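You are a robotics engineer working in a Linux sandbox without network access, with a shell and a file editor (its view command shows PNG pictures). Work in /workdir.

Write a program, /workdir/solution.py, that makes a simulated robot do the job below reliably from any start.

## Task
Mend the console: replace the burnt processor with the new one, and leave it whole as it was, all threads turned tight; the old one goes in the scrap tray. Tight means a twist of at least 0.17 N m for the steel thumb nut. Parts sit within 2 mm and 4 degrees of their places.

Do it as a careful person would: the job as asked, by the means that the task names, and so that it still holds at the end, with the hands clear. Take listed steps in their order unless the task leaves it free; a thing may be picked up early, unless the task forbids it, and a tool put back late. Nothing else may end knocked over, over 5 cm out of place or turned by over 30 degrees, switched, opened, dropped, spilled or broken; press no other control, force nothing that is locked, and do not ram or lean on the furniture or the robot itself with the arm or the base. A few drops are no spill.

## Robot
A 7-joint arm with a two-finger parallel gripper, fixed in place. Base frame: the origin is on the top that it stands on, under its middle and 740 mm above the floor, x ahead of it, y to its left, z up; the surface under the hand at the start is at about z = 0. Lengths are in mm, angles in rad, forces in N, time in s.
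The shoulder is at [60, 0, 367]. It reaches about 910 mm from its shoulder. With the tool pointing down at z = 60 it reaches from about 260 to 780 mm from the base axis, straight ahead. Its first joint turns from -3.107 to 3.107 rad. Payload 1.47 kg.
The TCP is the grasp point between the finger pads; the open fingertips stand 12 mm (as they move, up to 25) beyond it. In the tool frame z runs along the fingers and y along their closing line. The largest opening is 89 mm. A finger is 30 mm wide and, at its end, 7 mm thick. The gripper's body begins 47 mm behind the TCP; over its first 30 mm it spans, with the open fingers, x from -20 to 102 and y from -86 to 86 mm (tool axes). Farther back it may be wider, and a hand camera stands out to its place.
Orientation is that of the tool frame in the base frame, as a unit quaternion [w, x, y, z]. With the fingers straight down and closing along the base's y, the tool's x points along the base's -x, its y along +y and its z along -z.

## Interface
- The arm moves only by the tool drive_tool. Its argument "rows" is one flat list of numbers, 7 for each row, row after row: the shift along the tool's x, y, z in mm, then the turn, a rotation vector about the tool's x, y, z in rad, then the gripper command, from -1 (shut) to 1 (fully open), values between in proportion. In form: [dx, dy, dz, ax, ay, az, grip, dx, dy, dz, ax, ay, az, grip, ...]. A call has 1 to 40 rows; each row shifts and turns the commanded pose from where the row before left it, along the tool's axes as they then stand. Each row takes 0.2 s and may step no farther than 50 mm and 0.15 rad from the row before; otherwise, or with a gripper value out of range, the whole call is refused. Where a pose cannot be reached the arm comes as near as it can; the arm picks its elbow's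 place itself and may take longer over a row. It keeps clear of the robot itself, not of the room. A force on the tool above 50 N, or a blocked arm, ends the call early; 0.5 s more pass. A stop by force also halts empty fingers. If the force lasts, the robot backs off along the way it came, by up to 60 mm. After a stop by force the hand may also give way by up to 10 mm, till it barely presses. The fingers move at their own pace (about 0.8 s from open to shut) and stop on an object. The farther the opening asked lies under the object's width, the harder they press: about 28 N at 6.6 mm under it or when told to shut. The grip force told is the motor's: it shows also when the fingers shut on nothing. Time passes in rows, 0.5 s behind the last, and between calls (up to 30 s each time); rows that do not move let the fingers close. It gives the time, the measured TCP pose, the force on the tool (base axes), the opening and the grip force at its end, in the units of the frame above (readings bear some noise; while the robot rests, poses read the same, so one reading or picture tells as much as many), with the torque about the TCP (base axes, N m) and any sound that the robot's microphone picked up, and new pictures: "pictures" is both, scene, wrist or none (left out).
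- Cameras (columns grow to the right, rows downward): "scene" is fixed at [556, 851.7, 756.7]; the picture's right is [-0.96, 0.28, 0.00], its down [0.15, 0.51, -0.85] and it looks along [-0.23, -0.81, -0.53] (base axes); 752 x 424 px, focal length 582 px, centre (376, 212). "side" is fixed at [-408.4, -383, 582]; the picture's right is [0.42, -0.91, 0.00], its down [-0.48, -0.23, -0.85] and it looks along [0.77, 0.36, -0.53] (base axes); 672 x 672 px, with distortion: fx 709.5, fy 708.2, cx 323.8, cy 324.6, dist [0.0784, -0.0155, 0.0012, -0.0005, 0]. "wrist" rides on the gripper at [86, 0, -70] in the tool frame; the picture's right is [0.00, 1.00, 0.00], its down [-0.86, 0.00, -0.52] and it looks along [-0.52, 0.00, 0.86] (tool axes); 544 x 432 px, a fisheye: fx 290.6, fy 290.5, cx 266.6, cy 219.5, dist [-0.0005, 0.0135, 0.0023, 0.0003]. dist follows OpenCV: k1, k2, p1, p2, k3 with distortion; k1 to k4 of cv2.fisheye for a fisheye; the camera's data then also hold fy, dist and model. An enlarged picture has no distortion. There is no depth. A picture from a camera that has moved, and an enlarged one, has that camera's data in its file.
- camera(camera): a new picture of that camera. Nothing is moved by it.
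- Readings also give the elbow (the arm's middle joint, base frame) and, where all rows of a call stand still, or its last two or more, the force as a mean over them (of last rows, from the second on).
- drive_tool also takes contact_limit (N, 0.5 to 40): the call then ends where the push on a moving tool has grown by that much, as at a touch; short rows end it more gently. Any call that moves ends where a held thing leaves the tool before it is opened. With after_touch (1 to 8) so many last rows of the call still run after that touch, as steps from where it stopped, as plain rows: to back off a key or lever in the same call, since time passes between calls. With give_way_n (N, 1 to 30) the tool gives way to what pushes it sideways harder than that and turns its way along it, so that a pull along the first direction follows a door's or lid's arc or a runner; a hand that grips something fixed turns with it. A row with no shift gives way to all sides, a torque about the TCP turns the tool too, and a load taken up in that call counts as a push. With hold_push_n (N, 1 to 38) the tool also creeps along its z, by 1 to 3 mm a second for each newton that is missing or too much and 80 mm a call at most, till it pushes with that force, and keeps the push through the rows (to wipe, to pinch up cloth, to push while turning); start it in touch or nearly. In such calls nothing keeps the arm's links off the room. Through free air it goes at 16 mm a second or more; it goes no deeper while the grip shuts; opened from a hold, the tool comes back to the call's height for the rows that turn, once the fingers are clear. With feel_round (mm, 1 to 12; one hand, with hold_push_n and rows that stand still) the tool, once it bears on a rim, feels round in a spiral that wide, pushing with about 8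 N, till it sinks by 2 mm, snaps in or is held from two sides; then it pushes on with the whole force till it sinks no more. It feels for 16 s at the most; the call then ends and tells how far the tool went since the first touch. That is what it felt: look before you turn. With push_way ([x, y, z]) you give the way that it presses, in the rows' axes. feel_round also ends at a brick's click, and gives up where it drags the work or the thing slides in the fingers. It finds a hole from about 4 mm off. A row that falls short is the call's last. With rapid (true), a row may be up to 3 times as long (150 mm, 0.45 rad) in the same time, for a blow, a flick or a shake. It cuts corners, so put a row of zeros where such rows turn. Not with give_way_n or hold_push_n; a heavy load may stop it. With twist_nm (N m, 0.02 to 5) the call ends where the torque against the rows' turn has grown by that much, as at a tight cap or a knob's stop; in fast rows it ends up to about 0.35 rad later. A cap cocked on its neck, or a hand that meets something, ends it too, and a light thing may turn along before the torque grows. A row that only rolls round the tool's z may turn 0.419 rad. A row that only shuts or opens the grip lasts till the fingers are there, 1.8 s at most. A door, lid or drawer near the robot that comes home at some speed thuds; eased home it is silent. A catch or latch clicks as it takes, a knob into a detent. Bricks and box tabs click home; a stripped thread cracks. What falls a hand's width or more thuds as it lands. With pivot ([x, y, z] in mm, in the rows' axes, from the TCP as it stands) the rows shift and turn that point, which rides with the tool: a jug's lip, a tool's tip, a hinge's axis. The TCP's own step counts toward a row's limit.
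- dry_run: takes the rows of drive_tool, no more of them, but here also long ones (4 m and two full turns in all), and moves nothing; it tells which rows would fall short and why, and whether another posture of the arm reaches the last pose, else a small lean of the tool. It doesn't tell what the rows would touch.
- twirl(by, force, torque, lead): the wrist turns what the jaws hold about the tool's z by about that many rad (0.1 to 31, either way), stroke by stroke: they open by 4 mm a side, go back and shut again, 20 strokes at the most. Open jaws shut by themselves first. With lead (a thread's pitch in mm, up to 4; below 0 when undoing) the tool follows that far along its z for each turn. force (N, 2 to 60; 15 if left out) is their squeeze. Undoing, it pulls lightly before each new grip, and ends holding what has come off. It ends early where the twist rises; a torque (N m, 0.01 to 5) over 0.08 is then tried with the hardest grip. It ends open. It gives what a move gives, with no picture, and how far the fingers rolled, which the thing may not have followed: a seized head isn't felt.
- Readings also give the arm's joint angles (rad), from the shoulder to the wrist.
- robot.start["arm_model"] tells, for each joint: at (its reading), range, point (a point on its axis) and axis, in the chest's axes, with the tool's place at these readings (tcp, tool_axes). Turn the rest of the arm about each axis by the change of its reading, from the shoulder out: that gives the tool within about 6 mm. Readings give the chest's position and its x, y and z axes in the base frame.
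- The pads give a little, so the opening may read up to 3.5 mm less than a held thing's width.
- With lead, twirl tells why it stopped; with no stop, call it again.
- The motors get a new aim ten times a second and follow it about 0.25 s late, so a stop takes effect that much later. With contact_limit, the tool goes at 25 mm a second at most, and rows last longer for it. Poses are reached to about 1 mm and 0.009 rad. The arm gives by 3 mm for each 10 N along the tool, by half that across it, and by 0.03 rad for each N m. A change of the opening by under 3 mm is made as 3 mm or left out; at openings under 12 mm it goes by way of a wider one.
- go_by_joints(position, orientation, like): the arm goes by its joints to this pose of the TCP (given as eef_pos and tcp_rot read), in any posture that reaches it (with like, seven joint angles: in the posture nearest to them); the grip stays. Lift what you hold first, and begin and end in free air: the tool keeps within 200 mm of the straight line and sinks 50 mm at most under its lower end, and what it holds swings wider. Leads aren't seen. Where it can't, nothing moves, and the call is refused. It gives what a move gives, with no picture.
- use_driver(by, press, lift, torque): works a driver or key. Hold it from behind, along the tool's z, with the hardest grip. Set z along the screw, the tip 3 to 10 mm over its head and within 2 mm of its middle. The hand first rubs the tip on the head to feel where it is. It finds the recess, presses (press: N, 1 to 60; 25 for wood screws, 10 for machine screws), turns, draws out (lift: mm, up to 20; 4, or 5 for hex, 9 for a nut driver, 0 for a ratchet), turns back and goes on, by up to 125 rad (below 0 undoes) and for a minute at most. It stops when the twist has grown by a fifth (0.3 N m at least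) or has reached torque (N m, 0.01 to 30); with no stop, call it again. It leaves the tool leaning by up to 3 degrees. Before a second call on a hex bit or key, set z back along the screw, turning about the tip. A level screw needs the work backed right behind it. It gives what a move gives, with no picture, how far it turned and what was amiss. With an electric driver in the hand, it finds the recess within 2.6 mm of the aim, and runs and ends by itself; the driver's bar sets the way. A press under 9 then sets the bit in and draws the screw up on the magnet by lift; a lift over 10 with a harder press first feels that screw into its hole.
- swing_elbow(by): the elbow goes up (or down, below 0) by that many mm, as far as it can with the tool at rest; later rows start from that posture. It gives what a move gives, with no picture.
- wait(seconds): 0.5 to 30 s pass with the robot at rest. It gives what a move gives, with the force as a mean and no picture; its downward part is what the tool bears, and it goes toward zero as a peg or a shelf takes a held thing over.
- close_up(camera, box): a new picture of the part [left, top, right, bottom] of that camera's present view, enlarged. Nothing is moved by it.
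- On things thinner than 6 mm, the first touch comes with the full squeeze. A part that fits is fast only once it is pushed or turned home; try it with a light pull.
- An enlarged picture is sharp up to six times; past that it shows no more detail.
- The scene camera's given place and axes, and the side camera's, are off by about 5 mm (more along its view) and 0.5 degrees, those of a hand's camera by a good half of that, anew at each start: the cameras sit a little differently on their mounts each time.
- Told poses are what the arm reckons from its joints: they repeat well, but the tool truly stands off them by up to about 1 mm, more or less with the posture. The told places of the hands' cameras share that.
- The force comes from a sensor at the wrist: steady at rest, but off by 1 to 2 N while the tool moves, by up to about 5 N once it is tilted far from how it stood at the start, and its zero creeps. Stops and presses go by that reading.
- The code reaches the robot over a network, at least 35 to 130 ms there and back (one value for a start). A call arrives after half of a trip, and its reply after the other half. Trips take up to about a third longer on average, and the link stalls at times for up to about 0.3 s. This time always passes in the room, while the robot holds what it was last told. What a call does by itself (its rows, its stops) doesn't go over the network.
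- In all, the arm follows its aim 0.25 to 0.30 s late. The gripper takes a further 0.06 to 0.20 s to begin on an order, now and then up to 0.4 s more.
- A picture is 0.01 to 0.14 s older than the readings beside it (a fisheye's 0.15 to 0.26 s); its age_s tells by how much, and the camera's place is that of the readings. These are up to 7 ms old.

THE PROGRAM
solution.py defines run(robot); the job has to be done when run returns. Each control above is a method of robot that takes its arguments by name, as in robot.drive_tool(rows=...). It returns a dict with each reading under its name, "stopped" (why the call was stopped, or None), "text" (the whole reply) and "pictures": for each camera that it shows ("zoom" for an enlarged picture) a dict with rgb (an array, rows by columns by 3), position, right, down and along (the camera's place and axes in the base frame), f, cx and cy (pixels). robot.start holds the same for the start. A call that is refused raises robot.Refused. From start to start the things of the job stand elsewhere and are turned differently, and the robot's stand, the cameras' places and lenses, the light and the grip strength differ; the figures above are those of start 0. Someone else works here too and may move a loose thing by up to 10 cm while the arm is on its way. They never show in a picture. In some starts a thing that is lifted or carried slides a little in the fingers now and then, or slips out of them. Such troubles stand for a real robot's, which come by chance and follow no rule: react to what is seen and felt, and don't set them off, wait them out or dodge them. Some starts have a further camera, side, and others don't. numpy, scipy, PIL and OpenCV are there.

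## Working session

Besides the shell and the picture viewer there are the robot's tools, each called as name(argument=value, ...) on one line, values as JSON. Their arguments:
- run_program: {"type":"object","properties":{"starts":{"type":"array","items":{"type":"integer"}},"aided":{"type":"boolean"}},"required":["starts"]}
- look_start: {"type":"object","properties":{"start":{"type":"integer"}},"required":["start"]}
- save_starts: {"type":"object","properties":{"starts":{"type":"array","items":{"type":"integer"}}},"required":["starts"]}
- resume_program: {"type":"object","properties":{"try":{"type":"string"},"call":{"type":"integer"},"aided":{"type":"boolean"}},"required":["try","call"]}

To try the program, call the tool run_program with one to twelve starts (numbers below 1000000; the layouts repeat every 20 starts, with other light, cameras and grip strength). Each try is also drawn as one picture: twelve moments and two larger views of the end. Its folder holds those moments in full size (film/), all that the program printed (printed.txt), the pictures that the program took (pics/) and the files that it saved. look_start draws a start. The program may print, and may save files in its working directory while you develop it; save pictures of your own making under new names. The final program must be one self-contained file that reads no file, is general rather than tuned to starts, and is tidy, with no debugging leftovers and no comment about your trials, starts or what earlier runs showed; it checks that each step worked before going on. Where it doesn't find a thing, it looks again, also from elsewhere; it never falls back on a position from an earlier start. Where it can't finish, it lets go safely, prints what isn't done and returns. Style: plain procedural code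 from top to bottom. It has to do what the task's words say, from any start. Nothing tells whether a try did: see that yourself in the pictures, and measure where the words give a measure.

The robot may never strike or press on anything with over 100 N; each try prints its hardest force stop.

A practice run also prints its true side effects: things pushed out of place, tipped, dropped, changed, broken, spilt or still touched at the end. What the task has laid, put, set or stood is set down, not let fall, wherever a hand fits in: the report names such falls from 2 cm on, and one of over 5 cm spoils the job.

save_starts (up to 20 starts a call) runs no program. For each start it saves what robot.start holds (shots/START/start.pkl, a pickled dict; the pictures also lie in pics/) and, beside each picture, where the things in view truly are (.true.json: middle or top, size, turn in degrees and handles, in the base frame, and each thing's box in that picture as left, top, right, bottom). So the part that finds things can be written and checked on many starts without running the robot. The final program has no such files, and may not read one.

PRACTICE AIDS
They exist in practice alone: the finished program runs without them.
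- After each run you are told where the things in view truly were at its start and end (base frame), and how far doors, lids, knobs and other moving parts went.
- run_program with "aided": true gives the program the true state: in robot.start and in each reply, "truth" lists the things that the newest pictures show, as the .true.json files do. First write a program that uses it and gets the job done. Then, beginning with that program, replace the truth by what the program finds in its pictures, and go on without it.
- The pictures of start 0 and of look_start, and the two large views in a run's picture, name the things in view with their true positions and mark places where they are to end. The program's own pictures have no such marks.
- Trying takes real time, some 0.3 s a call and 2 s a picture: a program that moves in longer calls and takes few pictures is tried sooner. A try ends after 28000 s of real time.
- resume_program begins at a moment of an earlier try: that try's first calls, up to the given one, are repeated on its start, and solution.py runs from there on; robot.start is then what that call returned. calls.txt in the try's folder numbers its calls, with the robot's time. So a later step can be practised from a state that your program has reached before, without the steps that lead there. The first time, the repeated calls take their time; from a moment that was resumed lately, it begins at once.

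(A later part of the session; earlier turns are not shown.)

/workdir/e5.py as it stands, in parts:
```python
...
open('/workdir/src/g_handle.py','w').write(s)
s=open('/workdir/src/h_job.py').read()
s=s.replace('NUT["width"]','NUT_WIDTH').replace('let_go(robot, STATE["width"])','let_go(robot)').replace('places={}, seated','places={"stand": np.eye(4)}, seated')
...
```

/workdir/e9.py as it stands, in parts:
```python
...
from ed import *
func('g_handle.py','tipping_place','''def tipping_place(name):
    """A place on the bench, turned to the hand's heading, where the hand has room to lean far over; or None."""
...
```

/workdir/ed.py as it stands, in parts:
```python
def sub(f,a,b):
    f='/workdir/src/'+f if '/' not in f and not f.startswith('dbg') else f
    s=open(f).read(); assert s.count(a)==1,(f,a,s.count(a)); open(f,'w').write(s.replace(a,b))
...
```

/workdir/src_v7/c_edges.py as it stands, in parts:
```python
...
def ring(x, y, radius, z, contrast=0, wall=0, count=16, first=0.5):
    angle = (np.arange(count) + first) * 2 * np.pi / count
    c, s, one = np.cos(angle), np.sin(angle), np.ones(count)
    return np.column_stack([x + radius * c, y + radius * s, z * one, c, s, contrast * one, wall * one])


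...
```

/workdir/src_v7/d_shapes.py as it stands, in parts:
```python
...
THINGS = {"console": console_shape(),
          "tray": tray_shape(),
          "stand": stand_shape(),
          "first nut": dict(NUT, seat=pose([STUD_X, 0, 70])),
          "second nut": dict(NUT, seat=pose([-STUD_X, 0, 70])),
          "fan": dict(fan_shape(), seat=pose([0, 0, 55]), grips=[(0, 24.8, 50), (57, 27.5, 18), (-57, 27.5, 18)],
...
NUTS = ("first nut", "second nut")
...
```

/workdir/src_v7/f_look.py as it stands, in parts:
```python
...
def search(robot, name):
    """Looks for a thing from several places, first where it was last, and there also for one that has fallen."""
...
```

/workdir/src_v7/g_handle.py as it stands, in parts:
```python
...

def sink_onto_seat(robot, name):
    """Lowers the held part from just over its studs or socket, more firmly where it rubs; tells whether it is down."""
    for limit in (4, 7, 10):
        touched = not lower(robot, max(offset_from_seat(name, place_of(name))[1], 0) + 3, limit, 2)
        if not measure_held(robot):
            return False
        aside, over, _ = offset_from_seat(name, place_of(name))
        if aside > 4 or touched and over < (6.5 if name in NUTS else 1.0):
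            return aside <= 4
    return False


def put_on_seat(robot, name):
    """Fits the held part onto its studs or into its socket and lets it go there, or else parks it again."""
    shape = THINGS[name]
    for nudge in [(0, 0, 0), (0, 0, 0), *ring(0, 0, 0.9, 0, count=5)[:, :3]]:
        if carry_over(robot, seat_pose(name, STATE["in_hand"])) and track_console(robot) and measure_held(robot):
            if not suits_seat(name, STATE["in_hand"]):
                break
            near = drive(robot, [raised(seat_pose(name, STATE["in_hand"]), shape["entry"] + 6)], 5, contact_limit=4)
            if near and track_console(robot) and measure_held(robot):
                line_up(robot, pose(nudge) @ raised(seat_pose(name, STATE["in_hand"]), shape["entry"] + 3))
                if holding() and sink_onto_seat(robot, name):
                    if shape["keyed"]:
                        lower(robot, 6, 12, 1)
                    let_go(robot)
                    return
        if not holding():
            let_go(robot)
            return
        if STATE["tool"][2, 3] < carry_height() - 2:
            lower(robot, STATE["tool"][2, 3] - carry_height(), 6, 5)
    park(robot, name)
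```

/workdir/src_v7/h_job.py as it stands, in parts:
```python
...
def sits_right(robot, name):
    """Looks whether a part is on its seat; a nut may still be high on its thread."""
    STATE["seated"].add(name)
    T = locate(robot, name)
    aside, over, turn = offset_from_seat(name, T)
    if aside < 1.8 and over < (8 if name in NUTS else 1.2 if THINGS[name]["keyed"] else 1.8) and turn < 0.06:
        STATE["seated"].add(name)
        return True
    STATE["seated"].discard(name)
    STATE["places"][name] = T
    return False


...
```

```bash
cd /workdir && awk '$1>=367 && $1<=578' runs/035_start1081/log.txt | cut -c1-210; cat > att.py <<'EOF'
import sys,re,glob,collections
C=collections.defaultdict(list)
for f in sorted(glob.glob('/workdir/runs/*/log.txt')):
    r=f.split('/')[-2]
    if r[:3] not in sys.argv[1:]: continue
    cur=None; n=collections.Counter()
    for l in open(f):
        m=re.search(r'> put_on_seat (.*)',l)
        if m: cur=m[1].strip()
        if '< put_on_seat' in l: cur=None
        if cur and '< line_up' in l: n[cur]+=1
    for k,v in n.items(): C[k].append((v,r))
for k,v in C.items(): print(k,sorted(collections.Counter(x[0] for x in v).items()),[x[1] for x in v if x[0]>2])
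EOF
python3 att.py 016 019 020 023 024 027 035
```

```text
 367  554.3 ..< sight burnt processor P(313.9,-254.8,6.9 y-57.8 t0.1) = P(313.8,-254.8,4.0 y-57.8 t0.0) q[0.89, 0.89, 0.89, 0.89]
 367  554.3 .< locate burnt processor = P(313.8,-254.8,4.0 y-57.8 t0.0) q[0.89, 0.89, 0.89, 0.89] T[314.0, -254.0, 9.0]y122.0t0
 367  554.3 < scrap burnt processor = None 
 367  554.3 > put_on new processor
 367  554.3 .> pick new processor
 370  559.7 ....< sight new processor P(729.6,-208.6,10.0 y-0.2 t0.0) = P(729.4,-208.9,10.0 y-0.1 t0.0) q[0.99, 0.99, 0.99, 0.99]
 370  559.7 ...< locate new processor = P(729.4,-208.9,10.0 y-0.1 t0.0) q[0.99, 0.99, 0.99, 0.99] T[730.0, -208.0, 15.0]y-180.0t0
 378  572.3 ...< line_up H(729.4,-209.0,56.0 h-0.1 l0.0) = None err [-0.18 -0.06  0.2 ] [ 2. -4. -4.]
 379  574.2 ..< reach_for new processor = P(729.4,-208.9,10.0 y-0.1 t0.0) H(729.3,-208.8,30.2 h-0.3 l0.2) j3 -0.1
 382  576.9 ...< measure_held [2 2 0.20] = True [-0.13 -0.03 20.37] [-4. -6. -0.] w43.9 q[0.99]
 383  578.2 ...< lower -10.00 6 = True H(729.6,-208.9,40.8 h-0.3 l0.2) F[-1.3, -0.4, -0.8] [231.13 0.51 0.00]
 384  579.9 ...< lower -27.57 6 = True H(729.1,-208.7,68.4 h-0.3 l0.2) F[-1.3, -0.4, -1.0] [230.79 28.11 0.00]
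 384  579.9 ..< lift new processor P(729.4,-208.9,10.0 y-0.1 t0.0) = True 
 384  579.9 .< pick new processor = True 
 384  579.9 .> put_on_seat new processor
 384  579.9 ..< low_way H(529.3,-324.5,40.3 h-0.1 l0.3) = [19] 
 387  585.4 ..< sight console P(529.3,-324.4,-0.1 y-0.1 t0.0) = P(529.5,-324.5,0.1 y-0.1 t0.0) q[0.81]
 389  586.7 ..< measure_held  = True [ 0.11 -0.14 20.64] [-5. -7. -2.] w43.9 q[0.97]
 392  589.2 ..< sight console P(529.5,-324.5,0.1 y-0.1 t0.0) = P(529.3,-324.4,0.2 y-0.1 t0.1) q[0.81]
 394  590.4 ..< measure_held  = True [ 0.07 -0.35 20.36] [-6. -8. -1.] w43.7 q[0.98]
 400  596.3 ..< line_up H(529.1,-324.8,47.6 h-0.2 l0.4) = None err [-0.01  0.33  0.54] [-2.  2. -3.]
 401  597.8 ...! drive_tool {'contact_limit': 4} [529.8, -324.6, 42.8] w43.7 F[-1.7, -0.1, -0.6] j[-0.1 -0.7] stopped in row 5: the force on the tool changed by as much as was asked; the commanded pose now lies
 401  597.8 ..< lower 10.54 4 = False H(529.4,-325.4,42.8 h-0.2 l0.3) F[-1.7, -0.1, -0.6] [0.67 2.24 0.00]
 403  598.8 ..< measure_held  = True [ 0.05 -0.18 20.33] [-2. -8.  3.] w43.7 q[0.98]
 404  600.1 ...! drive_tool {'contact_limit': 7} [529.8, -324.5, 42.8] w43.7 F[-1.8, 0.2, -0.6] j[-0.1 -0.7] stopped in row 3: the force on the tool changed by as much as was asked; the commanded pose now lies 
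 404  600.1 ..< lower 5.37 7 = False H(529.4,-325.3,42.8 h-0.2 l0.3) F[-1.8, 0.2, -0.6] [0.73 2.27 0.00]
 406  601.2 ..< measure_held  = True [ 2.000e-02 -2.700e-01  2.025e+01] [-3. -7.  0.] w43.7 q[0.99]
 407  602.6 ...! drive_tool {'contact_limit': 10} [529.8, -324.5, 42.7] w43.7 F[-2.2, 0.4, -0.5] j[-0.1 -0.7] stopped in row 3: the force on the tool changed by as much as was asked; the commanded pose now lies
 407  602.6 ..< lower 5.35 10 = False H(529.4,-325.3,42.7 h-0.2 l0.3) F[-2.2, 0.4, -0.5] [0.63 2.25 0.00]
 409  603.6 ..< measure_held  = True [ 0.07 -0.28 20.31] [-2. -7.  1.] w43.7 q[0.98]
 410  605.5 ..< lower -25.51 6 = True H(528.8,-324.8,68.2 h-0.3 l0.3) F[-1.6, -0.3, -1.2] [0.36 27.69 0.01]
 410  605.5 ..< low_way H(529.1,-324.7,40.5 h-0.0 l0.4) = [H(529.4,-325.3,68.3 h-0.2 l0.3) H(529.2,-325.0,68.3 h-0.1 l0.4) H(529.1,-324.7,68.3 h-0.0 l0.4)] 
 413  607.7 ..< sight console P(529.3,-324.4,0.2 y-0.1 t0.0) = P(529.4,-324.5,0.2 y-0.1 t0.0) q[0.83]
 415  608.9 ..< measure_held  = True [ 0.13 -0.19 20.31] [-4. -4. -1.] w43.7 q[0.97]
 418  611.4 ..< sight console P(529.4,-324.5,0.2 y-0.1 t0.0) = P(529.3,-324.8,0.3 y-0.1 t0.1) q[0.84]
 420  612.6 ..< measure_held  = True [ 0.08  0.07 20.29] [-0. -9.  4.] w43.7 q[0.99]
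 424  616.5 ..< line_up H(529.1,-324.7,47.6 h0.1 l0.5) = None err [-0.   -0.28  0.02] [-4. -1.  4.]
 425  618.4 ...! drive_tool {'contact_limit': 4} [529.3, -323.8, 40.9] w43.7 F[-1.7, -0.4, -0.6] j[-0.1 -0.7] stopped in row 6: the force on the tool changed by as much as was asked; the commanded pose now lies
 425  618.4 ..< lower 10.02 4 = False H(528.9,-324.6,40.9 h0.2 l0.6) F[-1.7, -0.4, -0.6] [0.20 0.32 0.00]
 427  619.4 ..< measure_held  = True [ 0.08 -0.06 20.65] [ 1. -6.  4.] w43.7 q[0.98]
 428  621.5 ...! drive_tool {'contact_limit': 12} [529.4, -323.9, 40.8] w43.7 F[-1.6, -0.3, -0.4] j[-0.1 -0.7] stopped in row 7: the force on the tool changed by as much as was asked; the commanded pose now lie
 428  621.5 ..< lower 6 12 = False H(529.0,-324.7,40.8 h0.1 l0.3) F[-1.6, -0.3, -0.4] [0.19 -0.14 0.00]
 430  627.2 ..< lower -99.30 6 = True H(527.9,-324.7,141.1 h0.1 l0.7) F[-1.5, -0.2, -0.9] 
 430  627.2 .< put_on_seat new processor = None 
 433  629.4 ...< sight console P(529.3,-324.8,0.3 y-0.1 t0.0) = P(529.3,-324.5,-0.0 y-0.1 t0.0) q[0.88]
 435  630.6 ...< sight_on_seat new processor = P(529.8,-324.8,21.4 y-0.0 t0.4) q[0.98, 0.98, 0.99] T[530.0, -324.0, 25.0]y-180.0t0
 435  630.6 ..< locate new processor = P(529.8,-324.8,21.4 y-0.0 t0.4) q[0.98, 0.98, 0.99] T[530.0, -324.0, 25.0]y-180.0t0
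 435  630.6 .< sits_right new processor = False 
 435  630.6 .> pick new processor
 438  633.5 ....< sight new processor P(529.8,-324.8,21.4 y-0.0 t0.4) = P(530.3,-324.9,21.4 y0.1 t0.6) q[0.96, 1.0, 0.77, 0.79]
 438  633.5 ...< locate new processor = P(530.3,-324.9,21.4 y0.1 t0.6) q[0.96, 1.0, 0.77, 0.79] T[530.0, -324.0, 25.0]y-180.0t0
 444  642.9 ...< line_up H(530.5,-324.8,67.4 h0.1 l0.0) = None err [-0.07  0.29  0.  ] [2. 6. 1.]
 445  644.8 ..< reach_for new processor = P(530.3,-324.9,21.4 y0.1 t0.6) H(531.1,-324.8,41.8 h-0.0 l-0.2) j3 -0.1
 448  647.5 ...< measure_held [2 2 0.20] = True [3.100e-01 2.000e-02 2.061e+01] [-9.  8. -3.] w43.7 q[0.98]
 449  648.8 ...< lower -10.00 6 = True H(530.4,-325.5,51.8 h-0.0 l-0.2) F[-1.7, -0.7, -1.4] [1.64 11.20 0.01]
 450  650.1 ...< lower -16.81 6 = True H(530.6,-325.3,69.3 h-0.0 l-0.2) F[-1.6, -0.4, -1.4] [1.69 28.70 0.01]
 450  650.1 ..< lift new processor P(530.3,-324.9,21.4 y0.1 t0.6) = True 
 450  650.1 .< pick new processor = True 
 450  650.1 .> put_on_seat new processor
 450  650.1 ..< low_way H(529.2,-324.6,40.6 h-0.3 l-0.5) = [H(530.8,-325.1,68.6 h0.1 l-0.4) H(530.0,-324.9,68.6 h-0.1 l-0.4) H(529.2,-324.6,68.6 h-0.3 l-0.5)] 
 453  652.5 ..< sight console P(529.3,-324.5,-0.0 y-0.1 t0.0) = P(529.5,-324.6,0.1 y-0.1 t0.1) q[0.8]
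 455  653.7 ..< measure_held  = True [ 0.25 -0.04 20.82] [-10.  11.  -5.] w43.7 q[0.97]
 458  656.2 ..< sight console P(529.5,-324.6,0.1 y-0.1 t0.0) = P(529.4,-324.6,0.0 y-0.1 t0.1) q[0.8, 0.81, 0.23, 0.48]
 460  659.1 ..< measure_held  = True [ 0.24 -0.22 20.96] [-10.   9.  -4.] w43.7 q[0.98]
 464  663.0 ..< line_up H(529.4,-325.0,48.0 h-0.3 l-0.5) = None err [-0.2  -0.1   0.12] [ 4. -3. -2.]
 465  664.9 ...! drive_tool {'contact_limit': 4} [530.3, -324.2, 41.7] w43.7 F[-1.4, -0.1, -0.3] j[-0.1 -0.7] stopped in row 6: the force on the tool changed by as much as was asked; the commanded pose now lies
 465  664.9 ..< lower 10.12 4 = False H(529.9,-325.0,41.7 h-0.5 l-0.3) F[-1.4, -0.1, -0.3] [0.57 0.72 0.00]
 467  665.9 ..< measure_held  = True [ 0.12 -0.1  20.66] [-10.   8.  -1.] w43.7 q[0.99]
 468  667.5 ...! drive_tool {'contact_limit': 7} [530.4, -324.0, 41.6] w43.7 F[-1.8, -0.3, -0.7] j[-0.1 -0.7] stopped in row 3: the force on the tool changed by as much as was asked; the commanded pose now lies
 468  667.5 ..< lower 4.01 7 = False H(530.0,-324.8,41.6 h-0.5 l-0.2) F[-1.8, -0.3, -0.7] [0.59 0.91 0.01]
 470  668.5 ..< measure_held  = True [9.000e-02 2.000e-02 2.051e+01] [-11.   2.   3.] w43.7 q[0.99]
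 471  670.1 ...! drive_tool {'contact_limit': 10} [530.4, -324.1, 41.6] w43.7 F[-1.4, -0.4, -0.7] j[-0.1 -0.7] stopped in row 3: the force on the tool changed by as much as was asked; the commanded pose now lie
 471  670.1 ..< lower 4.06 10 = False H(530.0,-324.9,41.6 h-0.5 l-0.2) F[-1.4, -0.4, -0.7] [0.58 1.06 0.01]
 473  671.2 ..< measure_held  = True [ 0.17  0.04 20.43] [-11.   6.  -1.] w43.7 q[0.99]
 474  673.0 ..< lower -26.83 6 = True H(529.5,-324.8,68.6 h-0.5 l-0.2) F[-1.3, -0.2, -1.7] [0.17 28.14 0.01]
 474  673.0 ..< low_way H(529.4,-324.8,40.5 h-0.2 l-0.3) = [H(530.0,-324.9,68.4 h-0.5 l-0.2) H(529.7,-324.8,68.4 h-0.3 l-0.3) H(529.4,-324.8,68.4 h-0.2 l-0.3)] 
 477  675.2 ..< sight console P(529.4,-324.6,0.0 y-0.1 t0.0) = P(529.3,-324.6,0.2 y-0.1 t0.1) q[0.82]
 479  676.5 ..< measure_held  = True [ 0.16 -0.1  20.37] [-12.  10.  -5.] w43.7 q[0.99]
 482  679.0 ..< sight console P(529.3,-324.6,0.2 y-0.1 t0.0) = P(529.3,-324.5,0.3 y-0.1 t0.1) q[0.82]
 484  680.1 ..< measure_held  = True [ 0.2   0.03 20.57] [-10.  10.  -5.] w43.7 q[0.99]
 488  684.1 ..< line_up H(529.3,-324.7,47.9 h-0.4 l-0.5) = None err [ 0.19 -0.22  0.23] [ 0. -8.  1.]
 489  686.0 ...! drive_tool {'contact_limit': 4} [530.1, -323.9, 41.9] w43.7 F[-1.1, -0.4, -0.6] j[-0.1 -0.7] stopped in row 6: the force on the tool changed by as much as was asked; the commanded pose now lies
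 489  686.0 ..< lower 10.23 4 = False H(529.7,-324.7,41.9 h-0.3 l-0.1) F[-1.1, -0.4, -0.6] [0.55 1.03 0.01]
 491  687.0 ..< measure_held  = True [ 0.17 -0.07 20.6 ] [-10.   5.  -3.] w43.7 q[0.99]
 492  688.6 ...! drive_tool {'contact_limit': 7} [530.2, -323.8, 41.7] w43.7 F[-1.3, -0.6, -0.9] j[-0.1 -0.7] stopped in row 3: the force on the tool changed by as much as was asked; the commanded pose now lies
 492  688.6 ..< lower 4.01 7 = False H(529.8,-324.6,41.7 h-0.5 l-0.2) F[-1.3, -0.6, -0.9] [0.58 0.80 0.00]
 494  689.6 ..< measure_held  = True [ 0.19 -0.07 20.49] [-9.  4. -3.] w43.7 q[0.98]
 495  690.9 ..< lower 4.22 10 = True H(530.1,-324.8,41.7 h-0.3 l-0.2) F[-4.0, 0.9, 7.1] [0.91 0.92 0.00]
 497  691.9 ..< measure_held  = True [ 0.11 -0.11 20.54] [-14.   9.  -1.] w43.7 q[0.98]
 498  693.8 ..< lower -26.84 6 = True H(529.1,-325.0,64.2 h-0.5 l-0.6) F[-1.5, -0.6, -1.4] [0.33 23.37 0.00]
 498  693.8 ..< low_way H(529.3,-324.9,40.8 h-0.2 l-0.5) = [H(529.1,-325.0,68.5 h-0.5 l-0.6) H(529.2,-325.0,68.5 h-0.3 l-0.5) H(529.3,-324.9,68.5 h-0.2 l-0.5)] 
 501  696.0 ..< sight console P(529.3,-324.5,0.3 y-0.1 t0.0) = P(529.3,-324.7,0.1 y-0.1 t0.1) q[0.81]
 503  697.2 ..< measure_held  = True [ 0.09  0.12 20.41] [-12.   9.  -4.] w43.7 q[0.97]
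 506  699.8 ..< sight console P(529.3,-324.7,0.1 y-0.1 t0.0) = P(529.3,-324.6,0.1 y-0.1 t0.1) q[0.8]
 508  701.0 ..< measure_held  = True [ 0.07 -0.12 20.19] [-11.   7.  -2.] w43.7 q[0.99]
 514  707.0 ..< line_up H(530.1,-324.5,47.3 h-0.2 l-0.4) = None err [-0.08 -0.26  0.57] [ 3. -1.  2.]
 515  708.6 ...! drive_tool {'contact_limit': 4} [530.9, -324.3, 42.0] w43.7 F[-1.9, -0.5, -1.4] j[-0.1 -0.7] stopped in row 6: the force on the tool changed by as much as was asked; the commanded pose now lies
 515  708.6 ..< lower 10.57 4 = False H(530.5,-325.1,42.0 h-0.1 l-0.2) F[-1.9, -0.5, -1.4] [1.10 1.67 0.00]
 517  709.7 ..< measure_held  = True [ 0.11 -0.2  20.54] [-12.   3.  -2.] w43.7 q[0.99]
 518  711.1 ...! drive_tool {'contact_limit': 7} [530.9, -324.0, 42.0] w43.7 F[-1.9, -0.3, -0.5] j[-0.1 -0.7] stopped in row 3: the force on the tool changed by as much as was asked; the commanded pose now lies
 518  711.1 ..< lower 4.32 7 = False H(530.5,-324.8,42.0 h-0.1 l-0.2) F[-1.9, -0.3, -0.5] [1.18 1.32 0.00]
 520  712.1 ..< measure_held  = True [ 0.12 -0.15 20.51] [-12.   5.  -2.] w43.7 q[0.99]
 521  713.7 ...! drive_tool {'contact_limit': 10} [530.8, -324.2, 41.9] w43.7 F[-1.5, -0.7, -1.1] j[-0.1 -0.7] stopped in row 3: the force on the tool changed by as much as was asked; the commanded pose now lie
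 521  713.7 ..< lower 4.35 10 = False H(530.4,-325.0,41.9 h-0.1 l-0.2) F[-1.5, -0.7, -1.1] [1.05 1.25 0.00]
 523  714.7 ..< measure_held  = True [ 0.06 -0.15 20.52] [-11.   9.  -4.] w43.7 q[0.99]
 524  716.6 ..< lower -26.61 6 = True H(529.9,-325.0,68.8 h-0.1 l-0.5) F[-1.8, -0.4, -1.9] [0.42 28.14 0.00]
 524  716.6 ..< low_way H(529.5,-325.0,40.7 h-0.3 l-0.5) = [H(530.4,-325.0,68.5 h-0.1 l-0.2) H(529.9,-325.0,68.5 h-0.2 l-0.4) H(529.5,-325.0,68.5 h-0.3 l-0.5)] 
 527  718.8 ..< sight console P(529.3,-324.6,0.1 y-0.1 t0.0) = P(529.5,-324.4,0.1 y-0.1 t0.1) q[0.83]
 529  720.0 ..< measure_held  = True [ 0.21 -0.32 20.65] [-12.   7.  -5.] w43.7 q[0.95]
 532  722.6 ..< sight console P(529.5,-324.4,0.1 y-0.1 t0.0) = P(529.4,-324.6,0.2 y-0.1 t0.1) q[0.79, 0.79, 0.23, 0.48]
 534  725.4 ..< measure_held  = True [ 1.700e-01 -2.000e-02  2.072e+01] [-13.   6.  -4.] w43.7 q[0.99]
 538  729.4 ..< line_up H(529.1,-324.0,47.9 h-0.3 l-0.4) = None err [ 0.13 -0.09 -0.24] [3. 2. 3.]
 539  731.0 ...! drive_tool {'contact_limit': 4} [530.2, -323.8, 42.3] w43.7 F[-0.2, -2.2, -1.3] j[-0.1 -0.7] stopped in row 5: the force on the tool changed by as much as was asked; the commanded pose now lies
 539  731.0 ..< lower 9.76 4 = False H(529.8,-324.6,42.3 h-0.0 l-0.3) F[-0.2, -2.2, -1.3] [0.46 1.36 0.01]
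 541  732.1 ..< measure_held  = True [ 0.17  0.08 20.8 ] [-13.   7.  -3.] w43.7 q[0.98]
 542  733.5 ...! drive_tool {'contact_limit': 7} [530.1, -323.7, 42.0] w43.7 F[0.6, -2.7, -1.3] j[-0.1 -0.7] stopped in row 3: the force on the tool changed by as much as was asked; the commanded pose now lies 
 542  733.5 ..< lower 4.27 7 = False H(529.7,-324.5,42.0 h-0.0 l-0.2) F[0.6, -2.7, -1.3] [0.34 0.97 0.01]
 544  734.5 ..< measure_held  = True [ 0.1  -0.1  20.75] [-9.  8. -3.] w43.7 q[0.97]
 545  736.4 ...! drive_tool {'contact_limit': 10} [530.1, -323.6, 42.0] w43.7 F[-1.4, -0.8, 0.5] j[-0.1 -0.7] stopped in row 3: the force on the tool changed by as much as was asked; the commanded pose now lies
 545  736.4 ..< lower 4.03 10 = False H(529.7,-324.4,42.0 h-0.0 l-0.3) F[-1.4, -0.8, 0.5] [0.44 1.03 0.00]
 547  737.4 ..< measure_held  = True [ 0.16  0.11 20.76] [-12.   7.  -3.] w43.7 q[0.98]
 548  739.3 ..< lower -26.66 6 = True H(529.4,-324.2,68.3 h-0.0 l-0.5) F[-1.5, -0.4, -1.5] [0.48 27.32 0.00]
 548  739.3 ..< low_way H(529.4,-324.7,41.0 h-0.3 l-0.4) = [H(529.7,-324.4,68.8 h-0.0 l-0.3) H(529.5,-324.6,68.8 h-0.1 l-0.4) H(529.4,-324.7,68.8 h-0.3 l-0.4)] 
 551  741.5 ..< sight console P(529.4,-324.6,0.2 y-0.1 t0.0) = P(529.5,-324.4,0.2 y-0.1 t0.1) q[0.82]
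 553  742.7 ..< measure_held  = True [1.900e-01 1.000e-02 2.038e+01] [-12.   9.  -5.] w43.7 q[0.98]
 556  745.2 ..< sight console P(529.5,-324.4,0.2 y-0.1 t0.0) = P(529.4,-324.7,0.2 y-0.1 t0.1) q[0.77, 0.77, 0.22, 0.48]
 558  748.1 ..< measure_held  = True [ 0.21  0.04 20.56] [-13.   6.  -3.] w43.7 q[0.97]
 567  756.9 ..< line_up H(528.4,-324.9,47.7 h-0.3 l-0.4) = None err [0.07 0.42 0.35] [ 3. -2. -1.]
 568  758.8 ...! drive_tool {'contact_limit': 4} [530.0, -323.8, 42.0] w43.7 F[1.2, -0.9, -1.5] j[-0.1 -0.7] stopped in row 6: the force on the tool changed by as much as was asked; the commanded pose now lies 
 568  758.8 ..< lower 10.36 4 = False H(529.6,-324.6,42.0 h-0.3 l0.1) F[1.2, -0.9, -1.5] [0.55 1.26 0.01]
 570  759.9 ..< measure_held  = True [ 0.2  -0.08 20.92] [-13.   6.  -4.] w43.7 q[0.99]
 571  762.0 ...! drive_tool {'contact_limit': 12} [530.0, -323.9, 41.8] w43.7 F[1.2, -1.6, -1.7] j[-0.1 -0.7] stopped in row 7: the force on the tool changed by as much as was asked; the commanded pose now lies
 571  762.0 ..< lower 6 12 = False H(529.6,-324.7,41.8 h-0.2 l-0.2) F[1.2, -1.6, -1.7] [0.38 0.70 0.01]
 573  767.5 ..< lower -98.50 6 = True H(528.3,-325.7,139.3 h-0.2 l-0.2) F[-1.5, -0.3, -1.5] 
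 573  767.5 .< put_on_seat new processor = None 
 576  769.7 ...< sight console P(529.4,-324.7,0.2 y-0.1 t0.0) = P(529.3,-324.6,-0.0 y-0.1 t0.1) q[0.88]
 578  770.9 ...< sight_on_seat new processor = P(528.9,-324.5,20.7 y-0.1 t0.2) q[1.0, 1.0, 1.0] T[529.0, -323.0, 25.0]y-180.0t0
 578  770.9 ..< locate new processor = P(528.9,-324.5,20.7 y-0.1 t0.2) q[1.0, 1.0, 1.0] T[529.0, -323.0, 25.0]y-180.0t0
 578  770.9 .< sits_right new processor = True 
 578  770.9 < put_on new processor = None 
 578  770.9 > put_on heat sink
 578  770.9 .> pick heat sink
new processor [(1, 74), (2, 6), (4, 1), (7, 1)] ['023_start150', '035_start1081']
heat sink [(1, 82)] []
fan [(1, 81)] []
first nut [(1, 74), (2, 6)] []
second nut [(1, 78), (2, 2)] []
```

```bash
cd /workdir && cat > cpu.py <<'EOF'
import sys,re,glob,collections
for f in sorted(glob.glob('/workdir/runs/*/log.txt')):
    r=f.split('/')[-2]
    if r[:3] not in sys.argv[1:]: continue
    out=[]; cur=False
    for l in open(f):
        m=re.search(r'sight_on_seat burnt processor = P\([-\d.]+,[-\d.]+,([-\d.]+)',l)
        if m: out.append('B'+m[1])
        m=re.search(r'reach_for (burnt|new) processor.*H\([-\d.]+,[-\d.]+,([-\d.]+)',l)
        if m: out.append('g'+m[2])
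        if '> put_on_seat new' in l: cur=True
        if '< put_on_seat' in l: cur=False
        m=re.search(r'< lower [\d.]+ (\d+) = (\w)\w+ H\([-\d.]+,[-\d.]+,([-\d.]+).*\[([-\d.]+) ([-\d.]+) ([-\d.]+)\]$',l.strip())
        if m and cur: out.append(f'{m[1]}{m[2]}:{m[3]}({m[4]},{m[5]})')
        m=re.search(r'sight_on_seat new processor = P\([-\d.]+,[-\d.]+,([-\d.]+).*T\[[-\d.]+, [-\d.]+, ([-\d.]+)',l)
        if m: out.append(f'N{m[1]}/{m[2]}')
    print(r.replace('_start',' '),' '.join(out)[:230])
EOF
python3 cpu.py 023 024 027 035
```

```text
023 121 B20.0 g40.7 g31.2 4F:41.1(0.46,0.50) 12F:41.0(0.48,0.19) N20.2/25.0
023 140 B20.1 g41.0 g30.1 4F:40.1(0.31,0.28) 12F:40.1(0.24,0.42) N20.4/25.0
023 141 B20.3 g41.6 g30.9 4F:42.5(0.12,1.54) 7F:40.9(0.38,0.17) 12F:40.8(0.20,-0.04) N20.6/25.0
023 142 B20.4 g41.5 g30.5 4F:42.0(0.30,1.39) 7F:40.7(0.33,0.15) 12F:40.7(0.03,0.08) N20.2/25.0
023 143 B19.8 g41.0 g31.0 4F:43.0(0.36,2.24) 7F:42.7(0.27,2.27) 10F:40.9(0.43,0.46) 12F:40.8(0.41,0.41) N19.9/25.0
023 144 B20.1 g40.5 g31.3 4F:45.4(0.36,0.01) 12F:45.4(0.29,-0.04) N20.4/25.0
023 145 B20.4 g41.5 g30.1 4F:40.6(0.73,-0.18) 12F:40.6(0.84,-0.63) N20.4/25.0
023 146 B19.9 g40.8 g35.7 g23.4 4F:43.9(0.12,0.08) 12F:43.8(0.31,-0.14) N20.1/25.0
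023 147 B19.9 g41.1 g30.9 4F:41.5(0.38,0.11) 12F:41.4(0.20,-0.01) N19.8/25.0
023 148 B19.9 g41.2 g31.1 4F:41.2(0.11,-0.16) 12F:41.1(0.37,-0.25) N20.2/25.0
023 149 B20.0 g41.4 g36.3 g23.8 4F:47.0(0.28,1.90) 7F:46.8(0.60,1.61) 10F:46.9(0.59,1.72) 4F:45.2(0.21,0.37) 12F:45.0(0.30,-0.09) N20.2/25.0
023 150 B20.3 g41.5 g31.6 4F:43.2(0.48,1.49) 7F:43.1(0.59,1.58) 10F:43.1(0.74,1.66) 4F:42.9(0.56,1.53) 7F:43.6(0.66,2.06) 10T:41.2(0.34,-0.52) 4F:44.0(0.83,2.08) 7F:43.3(0.08,1.75) 10F:43.9(0.64,2.50) 4F:41.3(0.16,-0.32) 12F:41.3(0.21,-0.
024 151 B20.2 g41.1 g30.8 4F:40.6(0.41,-0.22) 12F:40.7(0.22,-0.01) N20.3/25.0
024 152 B20.5 g41.3 g30.8 4F:40.8(0.30,-0.11) 12F:40.7(0.20,-0.20) N20.2/25.0
024 153 B20.1 g40.4 g31.1 4F:41.6(0.76,0.61) 7F:40.1(0.23,-0.64) 12F:39.9(0.20,-0.62) N20.5/25.0
024 154 B20.1 g39.9 g31.0 4F:43.0(0.42,2.11) 7F:42.6(0.51,1.24) 10T:41.3(0.27,-0.01) 4F:41.2(0.81,-0.00) 12F:41.2(0.23,0.10) N20.8/25.0
024 155 B20.2 g40.4 g31.5 4F:41.4(0.37,0.14) 12F:41.4(0.47,-0.09) N20.2/25.0
024 156 B20.2 g42.1 g31.6 4F:41.6(0.18,-0.19) 12F:41.4(0.11,-0.45) N19.9/25.0
024 157 B20.2 g41.5 g30.9 4F:41.5(0.45,0.11) 12F:41.4(0.34,-0.11) N20.3/25.0
024 158 
024 159 B20.1 g41.0 g30.2 4F:42.4(0.37,1.51) 7F:40.8(0.25,0.08) 12F:40.6(0.16,0.11) N20.3/25.0
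024 160 B20.2 g40.9 g29.9 4F:47.1(0.13,0.61) 12F:47.0(0.13,0.06) N20.0/25.0
024 161 B20.2 g41.0 g31.1 4F:41.3(0.12,0.42) 12F:41.3(0.16,0.27) N20.0/25.0
024 162 B20.1 g40.7 g31.7 4F:43.4(0.72,1.63) 7F:41.3(0.39,-0.60) 12F:41.3(0.43,-0.70) N20.2/25.0
027 140 B19.9 g40.4 g30.7 4F:40.7(0.58,-0.32) 12F:40.7(0.33,0.01) N20.1/25.0
027 148 B20.0 g41.0 g31.0 4F:43.1(0.55,1.94) 7F:41.4(0.62,0.59) 12F:41.3(0.29,0.06) N20.1/25.0
027 151 B20.4 g41.8 g31.5 4F:41.8(0.29,0.21) 12F:41.6(0.05,-0.30) N20.3/25.0
027 157 B20.0 g41.9 g31.2 4F:41.2(0.33,-0.21) 12F:41.1(0.40,-0.23) N20.2/25.0
027 158 B20.1 g40.8 g31.0 4F:47.0(0.04,1.43) 7F:45.7(0.07,-0.27) 12F:45.5(0.16,-0.09) N19.9/25.0
027 160 
027 163 B20.4 g41.2 g31.6 4F:41.4(0.26,-0.15) 12F:41.3(0.69,-0.15) N20.0/25.0
027 165 B20.3 g41.4 g30.3 4F:40.8(0.51,-0.32) 12F:40.6(0.53,-0.54) N20.4/25.0
027 166 B20.2 g41.6 g35.4 g24.4 4F:44.5(0.22,0.38) 12F:44.5(0.24,-0.03) N20.0/25.0
027 169 B20.0 g40.2 g35.1 g24.3 4F:45.8(0.20,1.41) 7F:44.2(0.24,-0.10) 12F:44.2(0.21,-0.03) N19.9/25.0
027 172 B20.1 g41.0 g31.4 4F:43.2(0.33,1.85) 7F:42.8(0.13,1.75) 10T:41.2(0.52,0.20) 4F:42.8(0.15,1.70) 7F:41.5(0.48,0.49) 12F:41.4(0.32,0.01) N20.5/25.0
027 176 B20.3 g41.8 g30.8 4F:46.6(0.39,0.21) 12F:46.4(0.09,-0.14) N20.3/25.0
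035 1013 B20.3 g41.1 g30.7 4F:40.8(0.20,0.05) 12F:40.8(0.29,-0.13) N20.1/25.0
035 1016 B20.4 g41.5 g30.5 4F:43.5(0.58,2.35) 7F:40.7(0.45,-0.20) 12F:40.6(0.26,-0.15) N20.3/25.0
035 1061 B20.1 g40.8 g30.3 4F:42.3(0.38,1.88) 7F:40.4(0.44,-0.40) 12F:40.3(0.44,-0.33) N20.4/25.0
035 1072 B20.2 g40.9 g31.2 4F:43.5(0.43,2.50) 7F:41.5(0.36,-0.21) 12F:41.5(0.41,0.17) N20.3/25.0
035 1073 B20.2 g40.6 g31.6 4F:41.2(0.04,0.61) 12F:41.1(0.11,0.40) N20.4/25.0
035 1075 B20.2 g40.5 g31.4 4F:41.4(0.32,0.11) 12F:41.4(0.39,0.01) N19.9/25.0
035 1081 B20.1 g41.1 g30.2 4F:42.8(0.67,2.24) 7F:42.8(0.73,2.27) 10F:42.7(0.63,2.25) 4F:40.9(0.20,0.32) 12F:40.8(0.19,-0.14) N21.4/25.0 g41.8 4F:41.7(0.57,0.72) 7F:41.6(0.59,0.91) 10F:41.6(0.58,1.06) 4F:41.9(0.55,1.03) 7F:41.7(0.58,0.80) 1
035 1086 B20.1 g41.9 g35.4 g24.8 4F:45.4(0.15,0.44) 12F:45.3(0.37,0.41) N20.3/25.0
035 1087 B20.0 g40.7 g30.9 4F:43.5(0.24,-0.10) 12F:43.4(0.50,0.11) N20.2/25.0
035 1090 B20.4 g41.4 g30.3 4F:42.4(0.35,1.71) 7F:42.4(0.46,1.52) 10F:42.0(0.51,1.41) 4F:40.7(0.32,-0.17) 12F:40.6(0.13,0.12) N20.9/25.0
035 155 B20.2 g41.8 g30.5 4F:40.8(0.21,-0.09) 12F:40.8(0.55,-0.16) N20.2/25.0
035 160 B20.2 g40.6 g30.8 4F:42.5(0.76,1.58) 7F:40.9(0.03,0.10) 12F:40.8(0.22,0.06) N20.3/25.0
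```

```bash
cd /workdir && grep -h BREAK runs/024*/log.txt | cut -c13-; grep -n "twist_tight\|tighten\|locate first nut\|locate second nut" runs/035_start1061/log.txt | tail -22 | cut -c1-220; awk '$1>=790' runs/035_start1061/log.txt | grep "! drive" | cut -c1-260 | tail -12
```

```text
BREAK first nut [-0.14, -0.23, -0.18, -0.04, 0.03, -0.18, -0.03, -0.12, -0.17]
BREAK second nut [0.1, -0.09, -0.03, -0.22, -0.01, -0.17, -0.18, -0.06, -0.15]
BREAK first nut [-0.08, -0.09, 0.0, -0.11, -0.03, -0.13, -0.14, -0.18, -0.15]
BREAK second nut [-0.09, -0.11, -0.03, -0.06, -0.07, -0.04, -0.03, -0.05, -0.02]
BREAK first nut [0.06, -0.12, 0.0, 0.06, 0.1, -0.09, 0.07, 0.07, 0.05]
BREAK second nut [-0.04, -0.16, -0.14, -0.04, -0.14, -0.02, -0.11, -0.07, 0.08]
BREAK first nut [-0.24, -0.17, -0.19, -0.05, 0.06, -0.02, -0.11, -0.17, -0.16]
BREAK second nut [-0.11, -0.22, -0.11, -0.32, -0.33, -0.36, -0.37, -0.21, -0.32]
BREAK first nut [0.09, 0.07, -0.03, 0.04, 0.01, 0.16, 0.1, 0.03, 0.17]
BREAK second nut [-0.02, -0.07, 0.06, 0.01, -0.07, -0.01, -0.11, -0.08, 0.03]
BREAK first nut [-0.26, -0.35, -0.04, -0.2, -0.16, -0.21, -0.2, -0.05, -0.27]
BREAK second nut [-0.33, -0.11, -0.09, -0.48, -0.26, -0.23, -0.48, -0.15, -0.5]
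BREAK first nut [-0.09, -0.19, -0.16, -0.2, -0.17, -0.26, -0.09, -0.19, -0.26]
BREAK second nut [0.03, -0.01, -0.15, -0.15, 0.02, -0.12, -0.09, -0.22, -0.08]
BREAK first nut [0.04, 0.0, 0.05, -0.03, 0.07, 0.14, 0.03, 0.12, 0.1]
BREAK second nut [0.02, 0.14, 0.19, 0.2, -0.07, 0.04, -0.09, -0.15, -0.1]
BREAK first nut [-0.15, -0.34, -0.05, -0.15, -0.29, -0.26, -0.24, -0.15, -0.28]
BREAK second nut [-0.08, -0.14, 0.05, -0.01, -0.15, 0.03, -0.1, 0.04, -0.15]
271: 549  799.8 ..< locate first nut = P(586.7,-324.6,74.8 y0.4 t0.0) q[0.9, 0.9, 0.9] T[586.0, -324.0, 81.0]y45.0t0 T[475.0, -191.0, 7.0]y46.0t0
279: 640  936.0 .< locate first nut = P(586.8,-324.8,69.3 y0.4 t0.1) q[0.93, 0.91, 0.31] T[586.0, -324.0, 76.0]y74.0t0 T[475.0, -191.0, 7.0]y46.0t0
284: 645  940.2 ..< locate first nut = P(586.8,-324.8,69.3 y0.4 t0.0) q[0.92, 0.93, 0.34] T[586.0, -324.0, 76.0]y74.0t0 T[475.0, -191.0, 7.0]y46.0t0
293: 668  970.2 ...< locate second nut = P(475.3,-192.2,-0.0 y-0.6 t0.0) q[0.89, 0.89, 0.9, 0.89] T[586.0, -324.0, 76.0]y75.0t0 T[475.0, -191.0, 7.0]y46.0t0
314: 702 1011.5 ..< locate second nut = P(474.3,-324.8,75.0 y0.4 t0.0) q[0.88, 0.88, 0.88] T[586.0, -324.0, 76.0]y75.0t0 T[474.0, -324.0, 81.0]y46.0t0
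320: 707 1015.7 ..< locate second nut = P(474.3,-324.8,74.9 y0.4 t0.0) q[0.9, 0.9, 0.89] T[586.0, -324.0, 76.0]y75.0t0 T[474.0, -324.0, 81.0]y46.0t0
328: 790 1137.8 .< locate second nut = P(474.3,-324.6,70.3 y0.4 t0.1) q[0.87, 0.89, 0.24] T[586.0, -324.0, 76.0]y76.0t0 T[474.0, -324.0, 76.0]y30.0t0
330: 790 1137.8 > tighten second nut
333: 795 1142.1 ..< locate second nut = P(474.4,-324.6,70.4 y0.4 t0.0) q[0.87, 0.87, 0.37] T[586.0, -324.0, 76.0]y76.0t0 T[474.0, -324.0, 76.0]y30.0t0
337: 806 1161.7 .< twist_tight  = True 
340: 811 1165.7 .< locate second nut = P(474.5,-324.7,70.1 y0.3 t0.0) q[0.91, 0.91, 0.27] T[585.0, -324.0, 76.0]y76.0t0 T[473.0, -323.0, 76.0]y-20.0t0
341: 811 1165.7 < tighten second nut = None 
342: 811 1165.7 > tighten first nut
345: 816 1170.0 ..< locate first nut = P(586.2,-324.7,70.2 y0.3 t0.1) q[0.91, 0.9, 0.17] T[585.0, -324.0, 76.0]y76.0t0 T[473.0, -323.0, 76.0]y-20.0t0
349: 827 1187.0 .< twist_tight  = True 
352: 832 1190.9 .< locate first nut = P(586.3,-324.3,70.0 y0.3 t0.0) q[0.94, 0.98, 0.28] T[585.0, -323.0, 76.0]y35.0t0 T[473.0, -323.0, 76.0]y-20.0t0
353: 832 1190.9 < tighten first nut = None 
354: 832 1190.9 > tighten second nut
357: 837 1195.6 ..< locate second nut = P(474.2,-324.4,70.2 y0.4 t0.0) q[0.9, 0.9, 0.29] T[585.0, -323.0, 76.0]y35.0t0 T[473.0, -323.0, 76.0]y-20.0t0
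361: 848 1209.2 .< twist_tight  = True 
364: 853 1214.1 .< locate second nut = P(474.2,-324.5,70.1 y0.3 t0.0) q[0.89, 0.89, 0.29] T[585.0, -323.0, 76.0]y35.0t0 T[473.0, -323.0, 76.0]y-20.0t0
365: 853 1214.1 < tighten second nut = None 
 805 1160.7 ..! drive_tool {} [473.8, -323.8, 99.3] w23.9 F[0.9, -0.4, 0.7] j[ 0.4 -0.3] stopped in row 18: the torque grew by the amount asked; the commanded pose is now the measured one
 826 1186.0 ..! drive_tool {} [585.6, -323.4, 98.2] w23.9 F[0.5, 0.0, 0.7] j[ 0.5 -0.6] stopped in row 12: the torque grew by the amount asked; the commanded pose is now the measured one
 847 1208.0 ..! drive_tool {} [474.1, -322.7, 98.7] w23.9 F[-0.1, 0.1, 0.6] j[ 0.6 -1.2] stopped in row 3: the torque grew by the amount asked; the commanded pose is now the measured one
```

```bash
cd /workdir && cat > e11.py <<'EOF'
import sys; sys.path.insert(0,'/workdir')
from ed import *
sub('g_handle.py','def sink_onto_seat(robot, name):','def sink_onto_seat(robot, name, leeway):')
sub('g_handle.py','touched and over < (6.5 if name in NUTS else 1.0):','touched and over < (6.5 if name in NUTS else leeway):')
sub('g_handle.py','''    for nudge in [(0, 0, 0), (0, 0, 0), *ring(0, 0, 0.9, 0, count=5)[:, :3]]:
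''','''    nudges = [(0, 0, 0), (0, 0, 0), *ring(0, 0, 0.9, 0, count=5)[:, :3]]
    for nudge, leeway in zip(nudges, np.linspace(1.0, 1.8, len(nudges))):
''')
sub('g_handle.py','sink_onto_seat(robot, name):\n                    if','sink_onto_seat(robot, name, leeway):\n                    if')
sub('h_job.py','1.2 if THINGS[name]["keyed"]','1.5 if THINGS[name]["keyed"]')
EOF
python3 e11.py && python3 build.py debug
```

```text
1596 lines
```

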